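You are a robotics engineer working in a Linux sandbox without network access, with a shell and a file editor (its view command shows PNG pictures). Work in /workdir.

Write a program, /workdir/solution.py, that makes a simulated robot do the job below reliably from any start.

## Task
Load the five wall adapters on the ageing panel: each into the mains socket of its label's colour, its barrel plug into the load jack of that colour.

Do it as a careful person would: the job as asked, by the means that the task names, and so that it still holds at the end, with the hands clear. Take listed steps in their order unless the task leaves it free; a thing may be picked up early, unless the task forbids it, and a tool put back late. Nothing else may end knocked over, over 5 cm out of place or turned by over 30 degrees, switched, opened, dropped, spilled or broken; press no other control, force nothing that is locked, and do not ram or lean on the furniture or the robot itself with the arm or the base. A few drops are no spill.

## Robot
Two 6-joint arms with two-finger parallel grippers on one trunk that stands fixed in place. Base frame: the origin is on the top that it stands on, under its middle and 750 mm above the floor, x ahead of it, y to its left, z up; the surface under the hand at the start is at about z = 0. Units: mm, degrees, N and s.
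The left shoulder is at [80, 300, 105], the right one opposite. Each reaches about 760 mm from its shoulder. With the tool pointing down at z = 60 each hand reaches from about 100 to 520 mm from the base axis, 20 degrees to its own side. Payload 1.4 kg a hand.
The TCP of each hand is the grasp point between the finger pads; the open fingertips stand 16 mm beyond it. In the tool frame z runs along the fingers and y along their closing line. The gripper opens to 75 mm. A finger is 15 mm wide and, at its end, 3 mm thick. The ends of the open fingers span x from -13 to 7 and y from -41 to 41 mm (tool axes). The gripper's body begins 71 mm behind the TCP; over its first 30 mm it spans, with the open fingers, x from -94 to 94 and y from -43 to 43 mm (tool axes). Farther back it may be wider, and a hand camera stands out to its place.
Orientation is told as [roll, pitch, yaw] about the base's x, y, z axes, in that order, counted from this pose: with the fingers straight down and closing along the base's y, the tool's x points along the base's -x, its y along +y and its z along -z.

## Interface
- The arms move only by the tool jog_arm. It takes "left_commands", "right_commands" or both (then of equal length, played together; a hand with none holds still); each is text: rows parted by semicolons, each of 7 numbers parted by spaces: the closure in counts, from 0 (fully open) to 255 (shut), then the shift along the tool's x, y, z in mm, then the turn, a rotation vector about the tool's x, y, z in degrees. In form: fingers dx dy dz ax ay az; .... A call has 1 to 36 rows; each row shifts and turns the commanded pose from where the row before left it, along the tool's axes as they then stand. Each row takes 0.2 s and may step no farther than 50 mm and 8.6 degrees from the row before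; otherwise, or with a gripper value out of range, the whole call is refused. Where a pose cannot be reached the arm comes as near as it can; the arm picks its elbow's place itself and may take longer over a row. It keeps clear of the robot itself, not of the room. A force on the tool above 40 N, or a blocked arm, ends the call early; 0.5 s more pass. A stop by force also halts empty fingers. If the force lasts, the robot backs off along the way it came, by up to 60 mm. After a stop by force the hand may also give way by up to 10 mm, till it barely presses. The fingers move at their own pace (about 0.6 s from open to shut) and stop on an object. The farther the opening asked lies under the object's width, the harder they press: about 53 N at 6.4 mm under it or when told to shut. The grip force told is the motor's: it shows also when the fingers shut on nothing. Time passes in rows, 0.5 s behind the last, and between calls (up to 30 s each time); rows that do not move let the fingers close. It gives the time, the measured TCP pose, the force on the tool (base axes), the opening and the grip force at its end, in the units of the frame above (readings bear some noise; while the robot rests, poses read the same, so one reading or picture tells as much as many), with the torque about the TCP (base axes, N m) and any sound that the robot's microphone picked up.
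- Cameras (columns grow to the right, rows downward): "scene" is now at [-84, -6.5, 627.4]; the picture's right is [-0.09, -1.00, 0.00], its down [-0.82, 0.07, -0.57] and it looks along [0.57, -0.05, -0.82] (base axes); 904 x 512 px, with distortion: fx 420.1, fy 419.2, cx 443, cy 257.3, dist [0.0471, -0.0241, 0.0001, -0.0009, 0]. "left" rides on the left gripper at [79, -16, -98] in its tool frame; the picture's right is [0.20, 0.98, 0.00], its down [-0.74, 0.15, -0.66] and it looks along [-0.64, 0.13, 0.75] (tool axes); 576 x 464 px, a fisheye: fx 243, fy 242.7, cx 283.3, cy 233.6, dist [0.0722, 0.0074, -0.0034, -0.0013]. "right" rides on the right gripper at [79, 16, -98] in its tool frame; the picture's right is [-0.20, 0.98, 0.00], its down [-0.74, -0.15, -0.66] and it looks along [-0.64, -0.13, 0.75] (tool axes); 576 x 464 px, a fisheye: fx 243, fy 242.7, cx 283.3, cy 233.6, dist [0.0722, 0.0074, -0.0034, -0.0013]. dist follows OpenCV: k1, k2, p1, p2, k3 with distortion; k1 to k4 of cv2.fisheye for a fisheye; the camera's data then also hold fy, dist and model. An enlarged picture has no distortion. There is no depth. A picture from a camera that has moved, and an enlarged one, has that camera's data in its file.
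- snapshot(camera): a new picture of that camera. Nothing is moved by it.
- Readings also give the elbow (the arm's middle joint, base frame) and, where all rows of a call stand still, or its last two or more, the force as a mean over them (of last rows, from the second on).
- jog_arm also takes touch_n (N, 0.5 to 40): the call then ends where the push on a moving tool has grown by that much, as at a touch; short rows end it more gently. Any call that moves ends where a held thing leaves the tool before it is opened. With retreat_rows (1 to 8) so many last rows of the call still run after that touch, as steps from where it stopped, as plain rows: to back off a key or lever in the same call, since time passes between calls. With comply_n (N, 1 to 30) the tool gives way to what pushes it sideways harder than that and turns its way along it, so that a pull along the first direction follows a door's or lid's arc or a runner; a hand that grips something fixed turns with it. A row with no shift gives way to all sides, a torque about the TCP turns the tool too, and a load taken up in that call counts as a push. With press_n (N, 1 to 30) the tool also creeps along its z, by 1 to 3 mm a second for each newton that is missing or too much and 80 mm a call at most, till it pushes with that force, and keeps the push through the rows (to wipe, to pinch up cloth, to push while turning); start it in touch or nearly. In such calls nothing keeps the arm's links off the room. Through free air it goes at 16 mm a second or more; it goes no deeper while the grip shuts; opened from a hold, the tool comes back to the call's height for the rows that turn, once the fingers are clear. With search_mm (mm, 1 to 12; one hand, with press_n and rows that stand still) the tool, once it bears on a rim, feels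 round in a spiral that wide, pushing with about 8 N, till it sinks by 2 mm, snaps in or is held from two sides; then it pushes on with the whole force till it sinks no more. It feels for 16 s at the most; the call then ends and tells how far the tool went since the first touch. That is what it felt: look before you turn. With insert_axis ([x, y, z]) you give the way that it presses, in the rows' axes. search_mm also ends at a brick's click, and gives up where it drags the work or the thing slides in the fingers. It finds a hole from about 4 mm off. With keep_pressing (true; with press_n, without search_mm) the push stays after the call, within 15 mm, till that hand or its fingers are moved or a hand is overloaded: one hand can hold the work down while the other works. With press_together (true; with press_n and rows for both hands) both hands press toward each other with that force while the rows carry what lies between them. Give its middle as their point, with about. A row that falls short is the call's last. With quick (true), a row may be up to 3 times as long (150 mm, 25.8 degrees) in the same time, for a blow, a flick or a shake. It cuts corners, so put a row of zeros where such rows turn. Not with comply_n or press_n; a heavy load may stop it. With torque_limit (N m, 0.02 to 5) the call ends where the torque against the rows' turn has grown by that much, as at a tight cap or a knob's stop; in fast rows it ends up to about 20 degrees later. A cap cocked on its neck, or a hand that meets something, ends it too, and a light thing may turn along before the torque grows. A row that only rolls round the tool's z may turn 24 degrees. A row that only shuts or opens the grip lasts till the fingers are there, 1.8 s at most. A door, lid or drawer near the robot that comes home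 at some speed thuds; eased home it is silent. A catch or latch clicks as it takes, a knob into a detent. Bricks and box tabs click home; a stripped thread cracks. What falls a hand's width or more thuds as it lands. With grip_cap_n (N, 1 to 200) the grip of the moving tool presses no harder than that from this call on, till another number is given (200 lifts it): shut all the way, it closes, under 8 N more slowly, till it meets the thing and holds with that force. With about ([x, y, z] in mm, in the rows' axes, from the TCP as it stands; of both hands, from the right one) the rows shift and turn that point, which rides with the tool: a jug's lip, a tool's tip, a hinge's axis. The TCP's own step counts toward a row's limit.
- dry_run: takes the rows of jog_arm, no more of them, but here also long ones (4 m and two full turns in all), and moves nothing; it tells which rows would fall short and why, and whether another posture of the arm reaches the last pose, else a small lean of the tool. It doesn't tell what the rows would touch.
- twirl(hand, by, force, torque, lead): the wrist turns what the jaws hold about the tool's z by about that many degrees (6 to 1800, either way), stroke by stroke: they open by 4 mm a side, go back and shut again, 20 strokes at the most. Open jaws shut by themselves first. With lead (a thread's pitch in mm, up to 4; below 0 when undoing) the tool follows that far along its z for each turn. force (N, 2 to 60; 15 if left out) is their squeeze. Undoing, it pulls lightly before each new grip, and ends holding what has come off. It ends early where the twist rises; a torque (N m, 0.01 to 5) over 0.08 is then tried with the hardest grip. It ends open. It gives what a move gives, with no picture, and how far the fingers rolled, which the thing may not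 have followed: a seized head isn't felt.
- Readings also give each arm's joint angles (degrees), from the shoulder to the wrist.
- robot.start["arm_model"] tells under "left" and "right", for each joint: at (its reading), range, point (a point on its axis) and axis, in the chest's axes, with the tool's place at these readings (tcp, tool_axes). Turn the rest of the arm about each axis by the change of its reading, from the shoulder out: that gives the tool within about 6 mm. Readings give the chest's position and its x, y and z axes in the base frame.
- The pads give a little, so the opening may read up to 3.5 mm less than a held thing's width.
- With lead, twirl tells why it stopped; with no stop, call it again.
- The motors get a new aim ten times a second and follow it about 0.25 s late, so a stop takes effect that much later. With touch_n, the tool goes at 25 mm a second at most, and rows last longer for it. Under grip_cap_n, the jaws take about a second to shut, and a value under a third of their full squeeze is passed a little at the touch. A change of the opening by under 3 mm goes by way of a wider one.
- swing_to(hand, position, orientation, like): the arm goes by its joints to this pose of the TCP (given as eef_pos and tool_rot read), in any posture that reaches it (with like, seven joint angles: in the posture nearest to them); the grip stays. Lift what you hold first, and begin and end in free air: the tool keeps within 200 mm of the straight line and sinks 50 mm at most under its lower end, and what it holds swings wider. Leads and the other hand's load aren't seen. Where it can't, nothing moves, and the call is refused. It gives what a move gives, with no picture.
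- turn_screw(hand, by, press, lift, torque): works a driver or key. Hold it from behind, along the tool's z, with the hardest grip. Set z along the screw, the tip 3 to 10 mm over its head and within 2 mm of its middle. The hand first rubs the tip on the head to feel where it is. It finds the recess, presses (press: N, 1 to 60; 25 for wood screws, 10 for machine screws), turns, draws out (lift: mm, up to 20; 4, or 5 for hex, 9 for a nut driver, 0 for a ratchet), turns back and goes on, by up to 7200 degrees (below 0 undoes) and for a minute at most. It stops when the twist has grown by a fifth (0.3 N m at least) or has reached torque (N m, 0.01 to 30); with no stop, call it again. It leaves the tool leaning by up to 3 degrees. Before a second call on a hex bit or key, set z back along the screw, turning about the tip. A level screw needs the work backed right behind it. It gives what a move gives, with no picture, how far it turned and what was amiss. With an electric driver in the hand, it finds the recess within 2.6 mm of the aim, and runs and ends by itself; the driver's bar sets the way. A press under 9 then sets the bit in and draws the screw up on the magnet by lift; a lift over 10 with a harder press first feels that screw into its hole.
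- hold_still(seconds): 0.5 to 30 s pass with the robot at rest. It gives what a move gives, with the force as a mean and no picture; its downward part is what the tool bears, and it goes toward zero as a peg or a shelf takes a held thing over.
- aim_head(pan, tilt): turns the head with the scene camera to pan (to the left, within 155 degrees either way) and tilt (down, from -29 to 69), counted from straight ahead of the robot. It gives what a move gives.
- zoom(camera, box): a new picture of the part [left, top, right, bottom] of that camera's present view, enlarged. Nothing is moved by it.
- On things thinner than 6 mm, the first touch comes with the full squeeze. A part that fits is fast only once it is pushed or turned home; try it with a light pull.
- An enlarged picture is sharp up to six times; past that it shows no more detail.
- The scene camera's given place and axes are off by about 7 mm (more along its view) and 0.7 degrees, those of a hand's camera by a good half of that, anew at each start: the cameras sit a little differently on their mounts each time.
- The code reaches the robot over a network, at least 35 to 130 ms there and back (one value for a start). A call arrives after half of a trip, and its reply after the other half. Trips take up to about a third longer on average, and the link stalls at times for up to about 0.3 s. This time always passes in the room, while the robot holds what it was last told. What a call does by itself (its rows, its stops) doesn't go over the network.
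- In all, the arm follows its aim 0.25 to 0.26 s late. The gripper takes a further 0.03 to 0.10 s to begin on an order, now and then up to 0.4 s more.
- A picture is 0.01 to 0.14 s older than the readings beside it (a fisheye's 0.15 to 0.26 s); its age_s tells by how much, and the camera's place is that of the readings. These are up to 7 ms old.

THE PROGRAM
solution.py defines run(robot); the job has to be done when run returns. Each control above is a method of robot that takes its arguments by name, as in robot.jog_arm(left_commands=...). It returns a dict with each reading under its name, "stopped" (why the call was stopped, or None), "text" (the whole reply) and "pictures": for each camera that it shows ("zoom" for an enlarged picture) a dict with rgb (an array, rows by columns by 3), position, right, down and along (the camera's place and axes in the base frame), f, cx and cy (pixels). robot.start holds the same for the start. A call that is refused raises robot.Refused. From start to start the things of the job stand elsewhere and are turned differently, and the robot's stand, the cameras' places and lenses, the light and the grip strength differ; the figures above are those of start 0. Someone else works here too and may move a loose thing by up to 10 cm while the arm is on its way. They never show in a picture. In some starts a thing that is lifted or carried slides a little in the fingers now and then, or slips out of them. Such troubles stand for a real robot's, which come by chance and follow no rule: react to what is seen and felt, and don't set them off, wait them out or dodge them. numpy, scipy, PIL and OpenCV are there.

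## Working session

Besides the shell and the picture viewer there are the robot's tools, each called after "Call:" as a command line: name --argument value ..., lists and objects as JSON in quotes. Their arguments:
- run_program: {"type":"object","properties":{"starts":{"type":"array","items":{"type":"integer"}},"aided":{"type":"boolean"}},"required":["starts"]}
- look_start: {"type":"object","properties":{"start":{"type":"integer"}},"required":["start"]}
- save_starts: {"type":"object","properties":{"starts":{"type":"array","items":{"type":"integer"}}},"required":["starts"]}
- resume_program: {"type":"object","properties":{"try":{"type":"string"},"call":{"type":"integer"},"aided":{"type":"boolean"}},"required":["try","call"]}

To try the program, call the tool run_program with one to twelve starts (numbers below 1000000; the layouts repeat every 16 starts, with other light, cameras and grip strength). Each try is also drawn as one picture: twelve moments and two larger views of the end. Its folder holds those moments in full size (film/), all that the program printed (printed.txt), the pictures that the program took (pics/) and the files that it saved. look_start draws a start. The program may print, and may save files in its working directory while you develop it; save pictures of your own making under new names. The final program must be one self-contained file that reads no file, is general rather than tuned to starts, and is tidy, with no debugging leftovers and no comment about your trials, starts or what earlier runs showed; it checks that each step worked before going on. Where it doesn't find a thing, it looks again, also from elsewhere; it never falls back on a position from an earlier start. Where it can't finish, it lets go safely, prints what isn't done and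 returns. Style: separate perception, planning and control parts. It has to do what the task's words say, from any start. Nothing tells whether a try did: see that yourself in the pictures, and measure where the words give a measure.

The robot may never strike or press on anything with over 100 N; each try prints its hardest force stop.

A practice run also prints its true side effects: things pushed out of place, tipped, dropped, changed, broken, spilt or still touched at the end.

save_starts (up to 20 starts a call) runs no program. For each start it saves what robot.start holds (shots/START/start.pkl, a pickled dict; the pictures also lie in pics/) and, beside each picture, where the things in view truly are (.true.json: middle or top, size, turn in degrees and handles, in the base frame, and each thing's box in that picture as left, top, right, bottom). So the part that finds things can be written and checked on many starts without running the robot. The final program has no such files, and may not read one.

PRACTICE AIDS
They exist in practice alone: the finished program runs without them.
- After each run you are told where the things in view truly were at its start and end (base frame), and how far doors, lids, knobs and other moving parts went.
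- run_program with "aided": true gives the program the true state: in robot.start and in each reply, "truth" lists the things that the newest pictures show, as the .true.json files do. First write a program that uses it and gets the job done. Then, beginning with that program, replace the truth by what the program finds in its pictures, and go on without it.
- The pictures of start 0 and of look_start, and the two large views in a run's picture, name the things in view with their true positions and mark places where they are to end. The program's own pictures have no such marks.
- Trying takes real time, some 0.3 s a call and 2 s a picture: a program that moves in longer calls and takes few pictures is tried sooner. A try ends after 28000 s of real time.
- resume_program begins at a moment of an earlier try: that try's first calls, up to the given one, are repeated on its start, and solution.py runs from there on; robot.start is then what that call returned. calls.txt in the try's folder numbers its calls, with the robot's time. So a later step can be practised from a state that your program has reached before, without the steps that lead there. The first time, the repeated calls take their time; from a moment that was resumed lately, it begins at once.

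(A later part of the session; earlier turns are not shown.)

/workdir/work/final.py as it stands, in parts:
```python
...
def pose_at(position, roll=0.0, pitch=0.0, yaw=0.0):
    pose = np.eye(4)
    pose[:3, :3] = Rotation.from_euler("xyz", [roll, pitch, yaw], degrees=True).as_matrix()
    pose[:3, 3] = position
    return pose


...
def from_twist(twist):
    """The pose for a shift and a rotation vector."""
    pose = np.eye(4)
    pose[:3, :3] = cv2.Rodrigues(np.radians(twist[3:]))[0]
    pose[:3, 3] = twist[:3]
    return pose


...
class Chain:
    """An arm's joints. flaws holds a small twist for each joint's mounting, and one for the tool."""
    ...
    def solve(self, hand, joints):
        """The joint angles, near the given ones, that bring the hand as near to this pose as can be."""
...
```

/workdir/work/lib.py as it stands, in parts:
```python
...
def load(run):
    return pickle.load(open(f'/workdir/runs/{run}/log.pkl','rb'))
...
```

View /workdir/work/b.png

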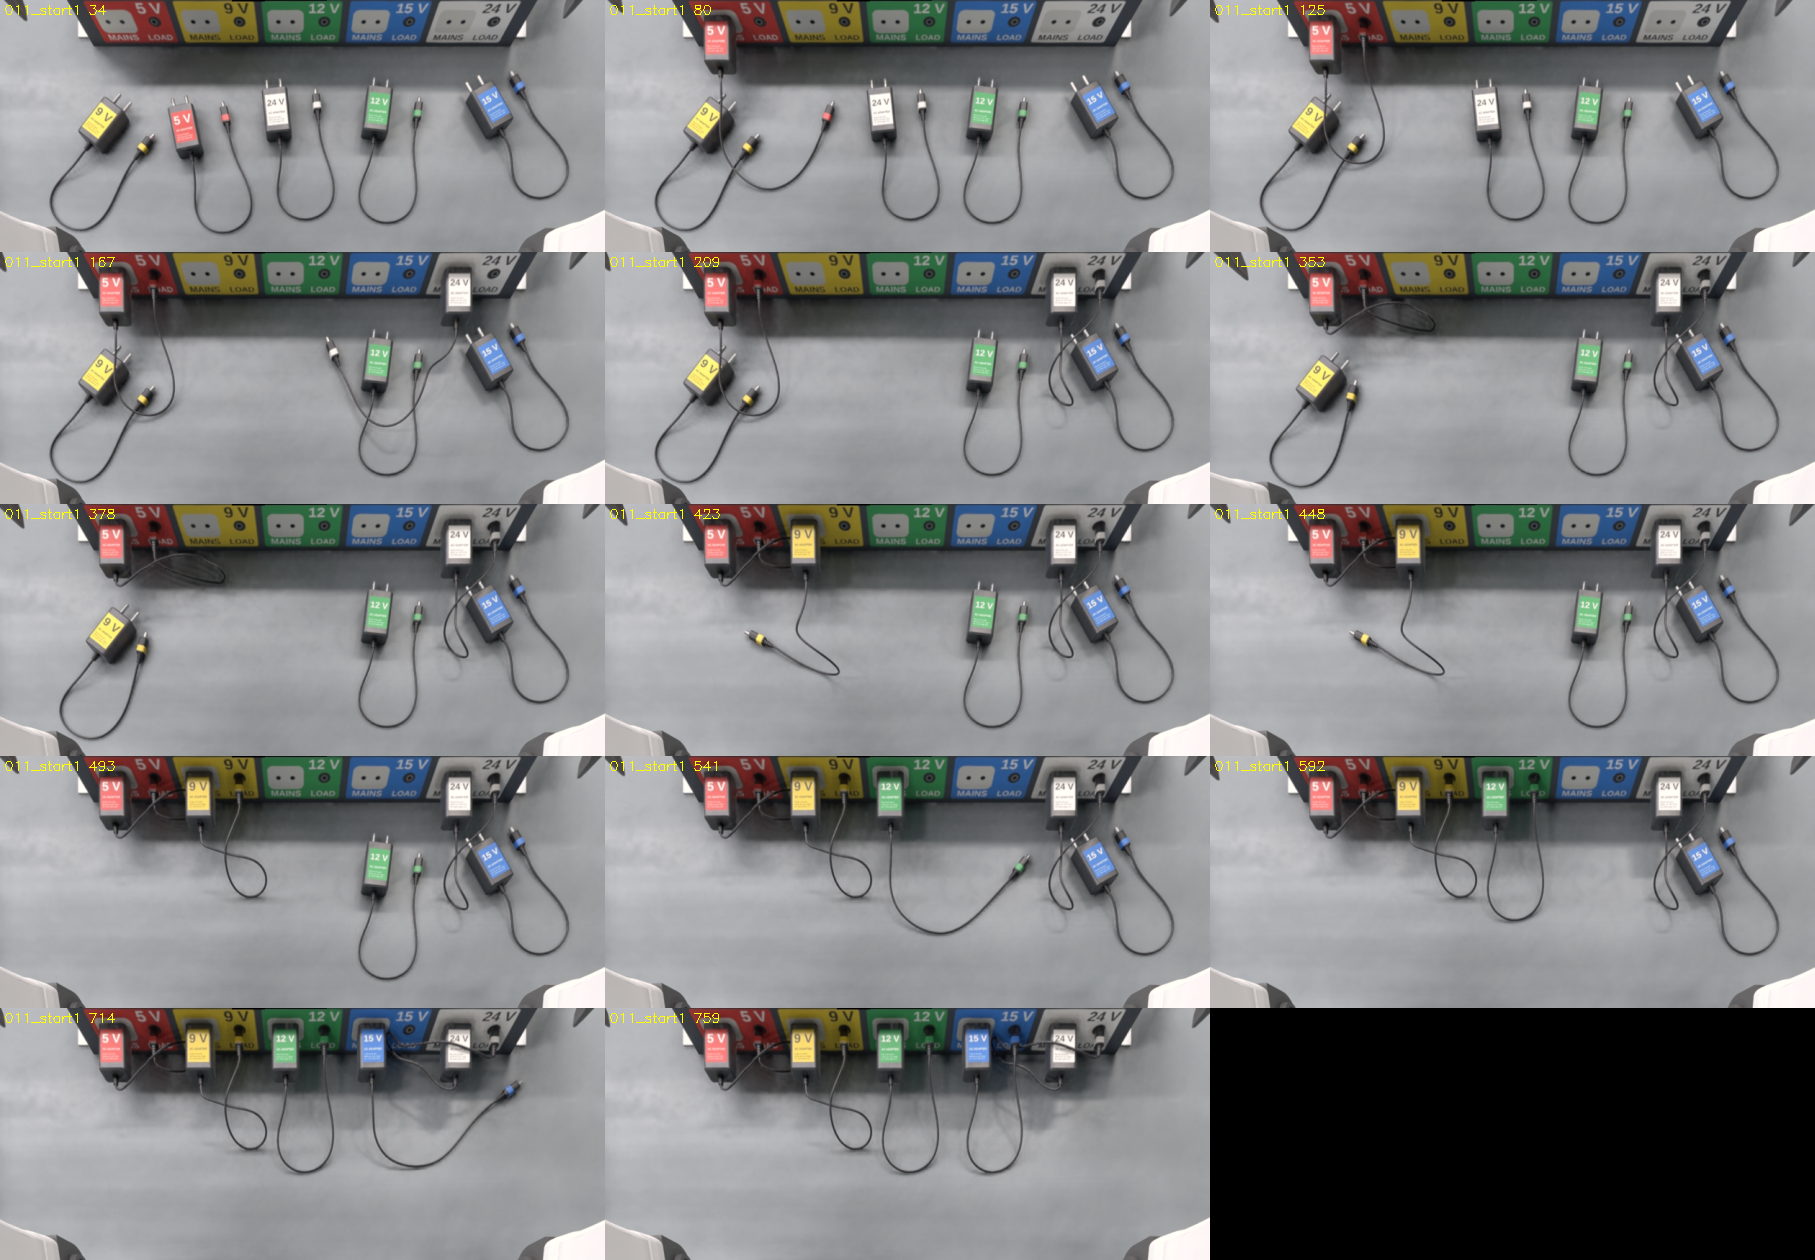

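View /workdir/runs/011_start1/film.png

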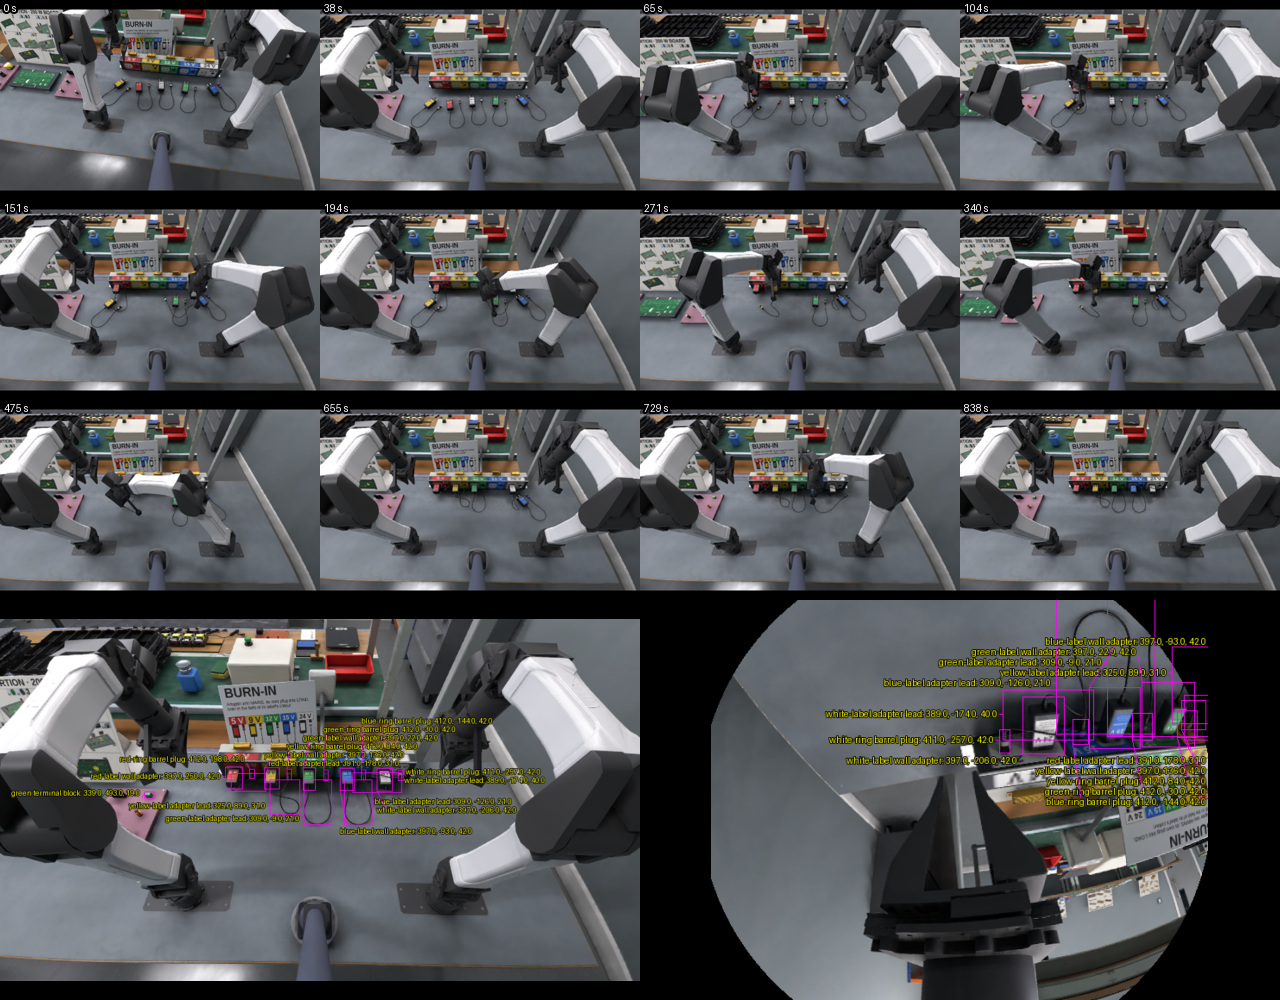

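```bash
cd /workdir/work; grep -n 'anchor\|TEXT' ../runs/011_start1/trace.txt | cut -c1-200 | head -50; sed -n '/^\[36\]/,/^\[127\]/p' ../runs/011_start1/trace.txt | grep -v 'fix\|detect' | cut -c1-170 | head -75
```

```text
5:[7] anchor [-0.1 -0.3 0. 0. -0.1 0. ]
19:[20] anchor [-0.1 0.2 -0. -0. -0. -0. ]
87:[69] TEXT ['heard: snap', 'stopped in row 10 (left hand): the arm was blocked; the commanded pose is now the measured one']
96:[77] anchor [2.13 -0.57 0.29 0.11 0.59 -0.03]
152:[115] TEXT ['heard: snap']
210:[157] TEXT ['heard: snap']
267:[199] TEXT ['heard: snap']
332:[247] TEXT ['stopped in row 10 (left hand): the arm was blocked; the commanded pose is now the measured one']
337:[250] TEXT ['stopped in row 10 (left hand): the arm was blocked; the commanded pose is now the measured one']
351:[261] TEXT ['heard: snap']
356:[264] TEXT ['stopped in row 10 (left hand): the arm was blocked; the commanded pose is now the measured one']
361:[267] TEXT ['stopped in row 10 (left hand): the arm was blocked; the commanded pose is now the measured one']
381:[281] TEXT ['heard: pop']
438:[319] TEXT ['stopped in row 11 (left hand): the arm was blocked; the commanded pose is now the measured one']
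443:[322] TEXT ['stopped in row 10 (left hand): the arm was blocked; the commanded pose is now the measured one']
476:[350] anchor [-2.31 3.18 2.09 -0.54 0.05 0.24]
560:[413] TEXT ['heard: snap']
645:[483] TEXT ['heard: snap']
709:[531] TEXT ['heard: snap']
778:[582] TEXT ['heard: snap']
950:[704] TEXT ['heard: snap']
1002:[749] TEXT ['heard: snap']
[36] MOVE red adapter left True [-130.3 162.8] 14.0 -> [-32. 250.] 0.0 grip [-6.66 0. 10.79] [0. -25. 0.] 52.0
[38] look left [-0.53 0.21 0.4 0.13 -0.18 -0.04]
[40] measure 1.0 [-129.28 163.24 12.24] [-0.16 -0.49 11.44] [2.47 0.95 -0.76 -0.16 -0.49 -0.56]
[42] sag [0. -0.09 0.02 -0.05 -0.04 -0.08]
[43] look left [-1.22 -0.91 -0.06 0.06 0.51 0.16]
[44] measure 0.99 [-129.11 163.61 13.17] [-0.04 -0.07 11.32] [0.25 0.33 0.93 0.12 0.42 -0.12]
[44] miss [0.78 -1.62 0.1 -0.13 0.43 -0.21]
[45] sag [0.02 0.02 0.05 -0.09 -0.16 -0.02]
[46] look left [0.13 -0.06 1.07 0.03 -0.37 -0.01]
[47] measure 1.0 [-128.98 163.69 12.31] [-0.08 -0.43 11.27] [0.15 0.05 -0.86 -0.04 -0.37 -0.05]
[47] miss [-0.44 -0.37 -1.21 -0.05 -0.11 0.06]
[48] width 35.4
[49] look left [0.47 -0.46 1.01 0.13 -0.42 -0.02]
[50] measure 1.0 [-128.65 163.54 11.2 ] [-0.22 -0.86 11.33] [0.22 0.47 -0.05 -0.05 -0.01 -0.06]
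[52] look left [0.76 -1.89 -1.11 0.08 0.05 -0. ]
[53] measure 1.0 [-67.49 248.08 45.43] [0.14 0.26 0.31] [-0.14 0.01 0.09 -0.02 -0.01 0.07]
[54] sag [0.05 0.05 0.16 0.15 -0.07 -0.03]
[55] look left [0.22 0.37 -0.11 -0.02 0.13 -0.21]
[56] measure 1.0 [-58.03 251.09 40.33] [0.19 0.73 0.19] [-0.01 -0. 0. -0. 0.01 0. ]
[56] tip [-3.04 1.26 -2.32 0.19 0.73 0.19]
[57] sag [0.07 0.07 0.23 0.39 -0.06 0.01]
[58] look left [0.08 0.06 0.01 0.07 0.15 0.06]
[59] measure 1.0 [-57.49 250.31 40.74] [0.03 0.69 -0.05] [-0. -0. 0. -0.02 -0. -0.01]
[59] tip [-2.49 0.27 -1.87 0.03 0.69 -0.05]
[60] sag [-0.08 0.09 0.24 0.53 -0.14 -0.09]
[61] look left [-0.33 0.16 0.12 0.01 0.04 0.01]
[62] measure 1.0 [-55.54 251.39 41.5 ] [-0.01 0.33 0.03] [0.03 0. -0.01 0. -0. 0. ]
[62] tip [-0.54 1.42 -0.8 -0.01 0.33 0.03]
[63] sag [-0.08 0.16 0.16 0.5 -0.13 -0.08]
[64] look left [0.72 0.15 -0.13 -0.06 -0.12 -0.18]
[65] measure 1.0 [-54.81 250.03 42.07] [-0.03 -0.21 0.22] [0.01 0. -0. 0. -0.01 0.01]
[65] tip [0.19 0.23 0.26 -0.03 -0.21 0.22]
[67] look left [0.72 -0.82 -0.14 0.06 0.08 0.25]
[68] measure 1.0 [-45.56 250.26 42.23] [0.15 -0.31 0.04] [-0.02 -0. 0.01 -0.02 0.01 0. ]
[68] GAP 13.56
[69] TEXT ['heard: snap', 'stopped in row 10 (left hand): the arm was blocked; the commanded pose is now the measured one']
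[70] look left [-1.19 -0.08 0.2 0. -0.04 0.03]
[71] measure 1.0 [-32.12 250.2 41.75] [0.11 -0.9 0.09] [-0.02 0. -0. 0.01 0.04 -0. ]
[71] GAP 0.12 24 True [-0.12 0.2 -0.25 0.11 -0.9 0.09]
[74] look left [0.03 1.46 -0.21 -0. 0.15 -0.12]
[75] measure 0.99 [-32.14 250.14 41.91] [0. -0.75 0.1 ] [-0.14 0.14 -0.09 0. -0.75 0.1 ]
[75] SEEN GAP 0.14325697595252507
[77] anchor [2.13 -0.57 0.29 0.11 0.59 -0.03]
[82] MOVE red barrel plug left True [-106.84 111.02] -26.0 -> [-17.3 198. ] 0.0 grip [-6.12 0. 12.47] [0. -30. 0.] 27.0
[84] look left [-0.57 0.05 0.22 -0.33 -0.18 0. ]
[86] measure 0.9 [-105.08 113.96 5.49] [0.26 0.87 -19.67] [0.37 0.79 -0.01 0.27 0.87 -1.67]
[88] sag [-0.01 -0.01 0.09 0.32 -0.07 -0.01]
[89] look left [-0.61 -0.75 -0.65 0.21 0.68 -0.08]
[90] measure 0.88 [-105.35 113.63 6.09] [-0.6 0.69 -20.09] [-0.15 -0.4 0.6 -0.86 -0.18 -0.43]
[90] miss [2.25 -1.66 2.75 -0.45 -0.01 0.4 ]
[91] sag [0.05 -0.13 -0.06 0.13 -0.05 0.08]
[92] look left [0.07 0.19 0.41 -0.01 -0.11 -0.04]
[93] measure 0.87 [-105.15 113.57 5.98] [-0.38 0.6 -20.21] [0.2 0.01 -0.11 0.22 -0.09 -0.11]
[93] miss [2.84 -1.42 2.54 -0.32 -0.83 0.2 ]
[94] sag [-0.05 -0.09 0.05 -0.09 -0.01 -0.11]
[95] look left [-0.04 -0.61 -0.13 -0.07 -0.13 0.06]
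[96] measure 0.86 [-105.5 113.5 5.89] [-0.45 0.46 -19.98] [-0.31 -0.18 -0.09 -0.07 -0.14 0.23]
[96] miss [0.9 0.8 -0.52 0.27 -0.26 -0.31]
[97] width 9.9
[98] look left [-0.05 0.63 -0.09 0.06 0.12 0.01]
[99] measure 0.91 [-105.08 114.52 6.97] [0.25 0.57 -20.34] [0.06 0.05 0.98 0.02 -0.01 -0.01]
[101] look left [0.78 -1.44 -0.49 0.27 -0.03 0.26]
[102] measure 0.95 [-44.63 196.62 40.19] [-0.24 0.62 -1.26] [-0.07 0.05 0.03 0.02 -0.02 -0.01]
[103] sag [-0.12 -0.14 0.12 0.06 -0.12 -0.09]
[104] look left [-0.11 1.27 0.52 -0.22 -0.1 -0.21]
[105] measure 0.95 [-31.93 199.92 41.12] [0.02 0.19 0.31] [-0.06 0.05 0.04 0.02 -0.01 -0.01]
[105] tip [-1.13 2.06 -0.97 0.02 0.19 0.31]
[106] sag [-0.09 -0.17 0.28 -0.02 -0.15 -0.11]
[107] look left [-0.39 0.99 -0.07 -0.17 0.03 -0.14]
[108] measure 0.95 [-31.53 199. 41.18] [0.1 0.11 0.11] [-0.05 0.03 0.01 0.01 -0.02 -0. ]
[108] tip [-0.73 1.05 -0.88 0.1 0.11 0.11]
[109] sag [-0.16 -0.09 0.26 -0.14 -0.16 -0.15]
[110] look left [0.22 -1. 0.14 0.04 0.06 0.12]
[111] measure 0.95 [-29.94 197.46 41.51] [0.03 -0.01 -0.07] [-0.03 0.02 0.01 0.01 0.01 -0. ]
[111] tip [0.86 -0.58 -0.48 0.03 -0.01 -0.07]
```

```bash
cd /workdir/work; cat > t_lag.py <<'E'
import sys; from prog import *; from lib import *
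for run in sys.argv[1:]:
    L=load(run); st=L[0][2]; chest=pose_at(st['chest position']); out=[]
    for side in('left','right'):
        ch=Chain(st['arm_model'][side],chest)
        rd=lambda r: pose_at(r[side+'_eef_pos'],*r[side+'_tool_rot'])@FINGERS_DOWN
        cmd=rd(st)
        for n,(name,kw,r) in enumerate(L):
            if name=='swing_to' and kw['hand']==side: cmd=pose_at(kw['position'],*kw['orientation'])@FINGERS_DOWN
            if name=='jog_arm' and side+'_commands' in kw:
                rows=[np.array(x.split(),float) for x in kw[side+'_commands'].split(';')]
                for row in rows: cmd=cmd@from_twist(row[1:])
                if r['stopped']: cmd=rd(r); continue
                q=ch.solve(rd(r),np.array(r[side+'_joint angles'])[JOINTS]); a=ch.solve(cmd,q)
                out.append((n,side,len(rows),rows[0][0],q-a,r[side+'_ft_force'],(rd(r)-cmd)[:3,3]))
    A=np.array([o[4] for o in out]); print(run,'pct50/90/97',np.percentile(abs(A),[50,90,97],axis=0))
    for o in sorted(out,key=lambda o:-abs(o[4]).max())[:8]: print(o)
E
python3 t_lag.py 011_start1 011_start0 010_start0
```

```text
011_start1 pct50/90/97 [[0.25 0.4  0.5  0.46 0.63 0.4 ]
 [0.89 1.29 1.19 3.48 1.55 1.11]
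 [1.41 2.01 1.83 5.25 3.61 1.56]]
(636, 'right', 13, np.float64(255.0), array([-0.34, -0.26,  1.89,  9.09,  5.19,  0.41]), [-4.7, -6.1, 0.2], array([-29.64, -40.88, -16.3 ]))
(333, 'left', 13, np.float64(255.0), array([-2.26,  3.1 ,  0.19, -6.98,  4.71, -1.73]), [15.0, 0.1, -9.3], array([33.23, 11.07, -4.98]))
(330, 'left', 13, np.float64(255.0), array([-1.72,  2.16,  0.37, -6.34,  3.71, -1.67]), [12.8, 1.0, -8.2], array([28.31,  7.67, -3.12]))
(633, 'right', 13, np.float64(255.0), array([-0.29,  0.4 ,  0.94,  5.84,  5.09,  0.48]), [-0.4, -2.8, 1.6], array([-14.8 , -30.77, -10.89]))
(278, 'left', 13, np.float64(255.0), array([-1.7 ,  3.51,  0.98, -5.68,  3.57, -1.57]), [13.4, -0.4, -12.2], array([ 23.71,  10.99, -17.32]))
(621, 'right', 24, np.float64(255.0), array([-0.19, -0.19, -0.45,  5.46,  3.75,  0.38]), [-1.4, -3.0, 1.9], array([ -9.89, -21.63,   1.03]))
(630, 'right', 13, np.float64(255.0), array([-0.11,  0.42,  0.66,  5.39,  4.74,  0.51]), [-1.3, -3.6, 0.7], array([-13.44, -26.98,  -8.94]))
(327, 'left', 13, np.float64(255.0), array([-1.14,  1.62,  0.24, -5.36,  2.52, -1.45]), [7.2, -0.4, -5.6], array([22.76,  3.34, -1.77]))
011_start0 pct50/90/97 [[ 0.24  0.36  0.55  0.43  0.31  0.31]
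 [ 1.81  0.75  1.26 16.62 10.55  1.85]
 [ 3.8   1.64  2.79 21.18 16.38  2.74]]
(174, 'left', 13, np.float64(255.0), array([-3.38,  0.19,  3.61, 25.72, 14.38, -1.85]), [-9.3, 19.6, 3.3], array([-68.04, 123.86,  -5.04]))
(159, 'left', 13, np.float64(255.0), array([-2.56, -0.72,  2.67, 23.95, 12.11, -1.59]), [-10.4, 16.9, 5.1], array([-66.04, 106.1 ,   9.52]))
(186, 'left', 13, np.float64(255.0), array([-4.2 ,  0.73,  2.99, 22.17, 18.11, -3.07]), [-4.1, 20.3, 0.5], array([-41.56, 128.49,  -9.56]))
(183, 'left', 13, np.float64(255.0), array([-4.13,  0.67,  2.82, 21.62, 17.57, -2.94]), [-4.3, 22.0, 2.1], array([-40.52, 124.97,  -7.56]))
(180, 'left', 13, np.float64(255.0), array([-4.03,  0.68,  2.57, 21.23, 17.15, -2.6 ]), [-2.8, 18.6, 2.9], array([-39.59, 121.57,  -5.53]))
(177, 'left', 13, np.float64(255.0), array([-4.08,  0.5 ,  2.52, 20.9 , 16.46, -2.56]), [-1.9, 18.4, 3.5], array([-39.85, 118.95,  -2.65]))
(171, 'left', 13, np.float64(255.0), array([-3.82,  0.22,  2.34, 20.26, 16.53, -2.26]), [-1.5, 17.8, 3.8], array([-37.95, 115.46,   0.84]))
(168, 'left', 13, np.float64(255.0), array([-3.71,  0.06,  2.13, 19.88, 15.97, -2.02]), [-2.8, 17.7, 4.2], array([-37.34, 111.64,   4.02]))
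010_start0 pct50/90/97 [[ 0.19  0.22  0.23  0.66  0.42  0.14]
 [ 0.46  0.64  0.83  3.98  1.12  0.33]
 [ 0.74  0.84  2.41 11.16  2.85  0.58]]
(120, 'left', 13, np.float64(255.0), array([ 1.04,  0.26,  3.39, 19.41, -4.06, -0.15]), [-16.2, 0.5, -1.8], array([-92.71,  10.31, -56.33]))
(117, 'left', 13, np.float64(255.0), array([ 0.79,  0.  ,  2.98, 14.86, -3.24, -0.18]), [-12.0, 2.0, -0.6], array([-74.35,   9.21, -41.18]))
(231, 'left', 13, np.float64(255.0), array([ 0.91,  0.  ,  2.73, 11.88, -3.37,  0.27]), [-11.0, 1.1, -3.1], array([-59.04,  10.97, -39.35]))
(114, 'left', 13, np.float64(255.0), array([ 0.51,  0.39,  1.99, 10.21, -2.22, -0.16]), [-7.1, 0.5, -1.9], array([-51.9 ,   7.37, -28.25]))
(228, 'left', 13, np.float64(255.0), array([ 0.67, -0.05,  1.8 ,  9.03, -2.33,  0.13]), [-8.7, 1.4, -2.0], array([-44.15,   9.44, -25.9 ]))
(111, 'left', 13, np.float64(255.0), array([ 0.34, -0.03,  1.23,  7.34, -1.46, -0.15]), [-6.6, -0.2, -1.6], array([-36.51,   5.93, -15.46]))
(225, 'left', 13, np.float64(255.0), array([ 0.27, -0.01,  0.92,  5.68, -1.11,  0.27]), [-3.6, 0.2, -1.5], array([-26.45,   7.73, -13.83]))
(63, 'left', 13, np.float64(255.0), array([ 0.18,  0.03,  0.53,  4.62, -1.18,  0.12]), [-4.6, 0.3, -1.3], array([-22.34,   2.87,  -7.58]))
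```

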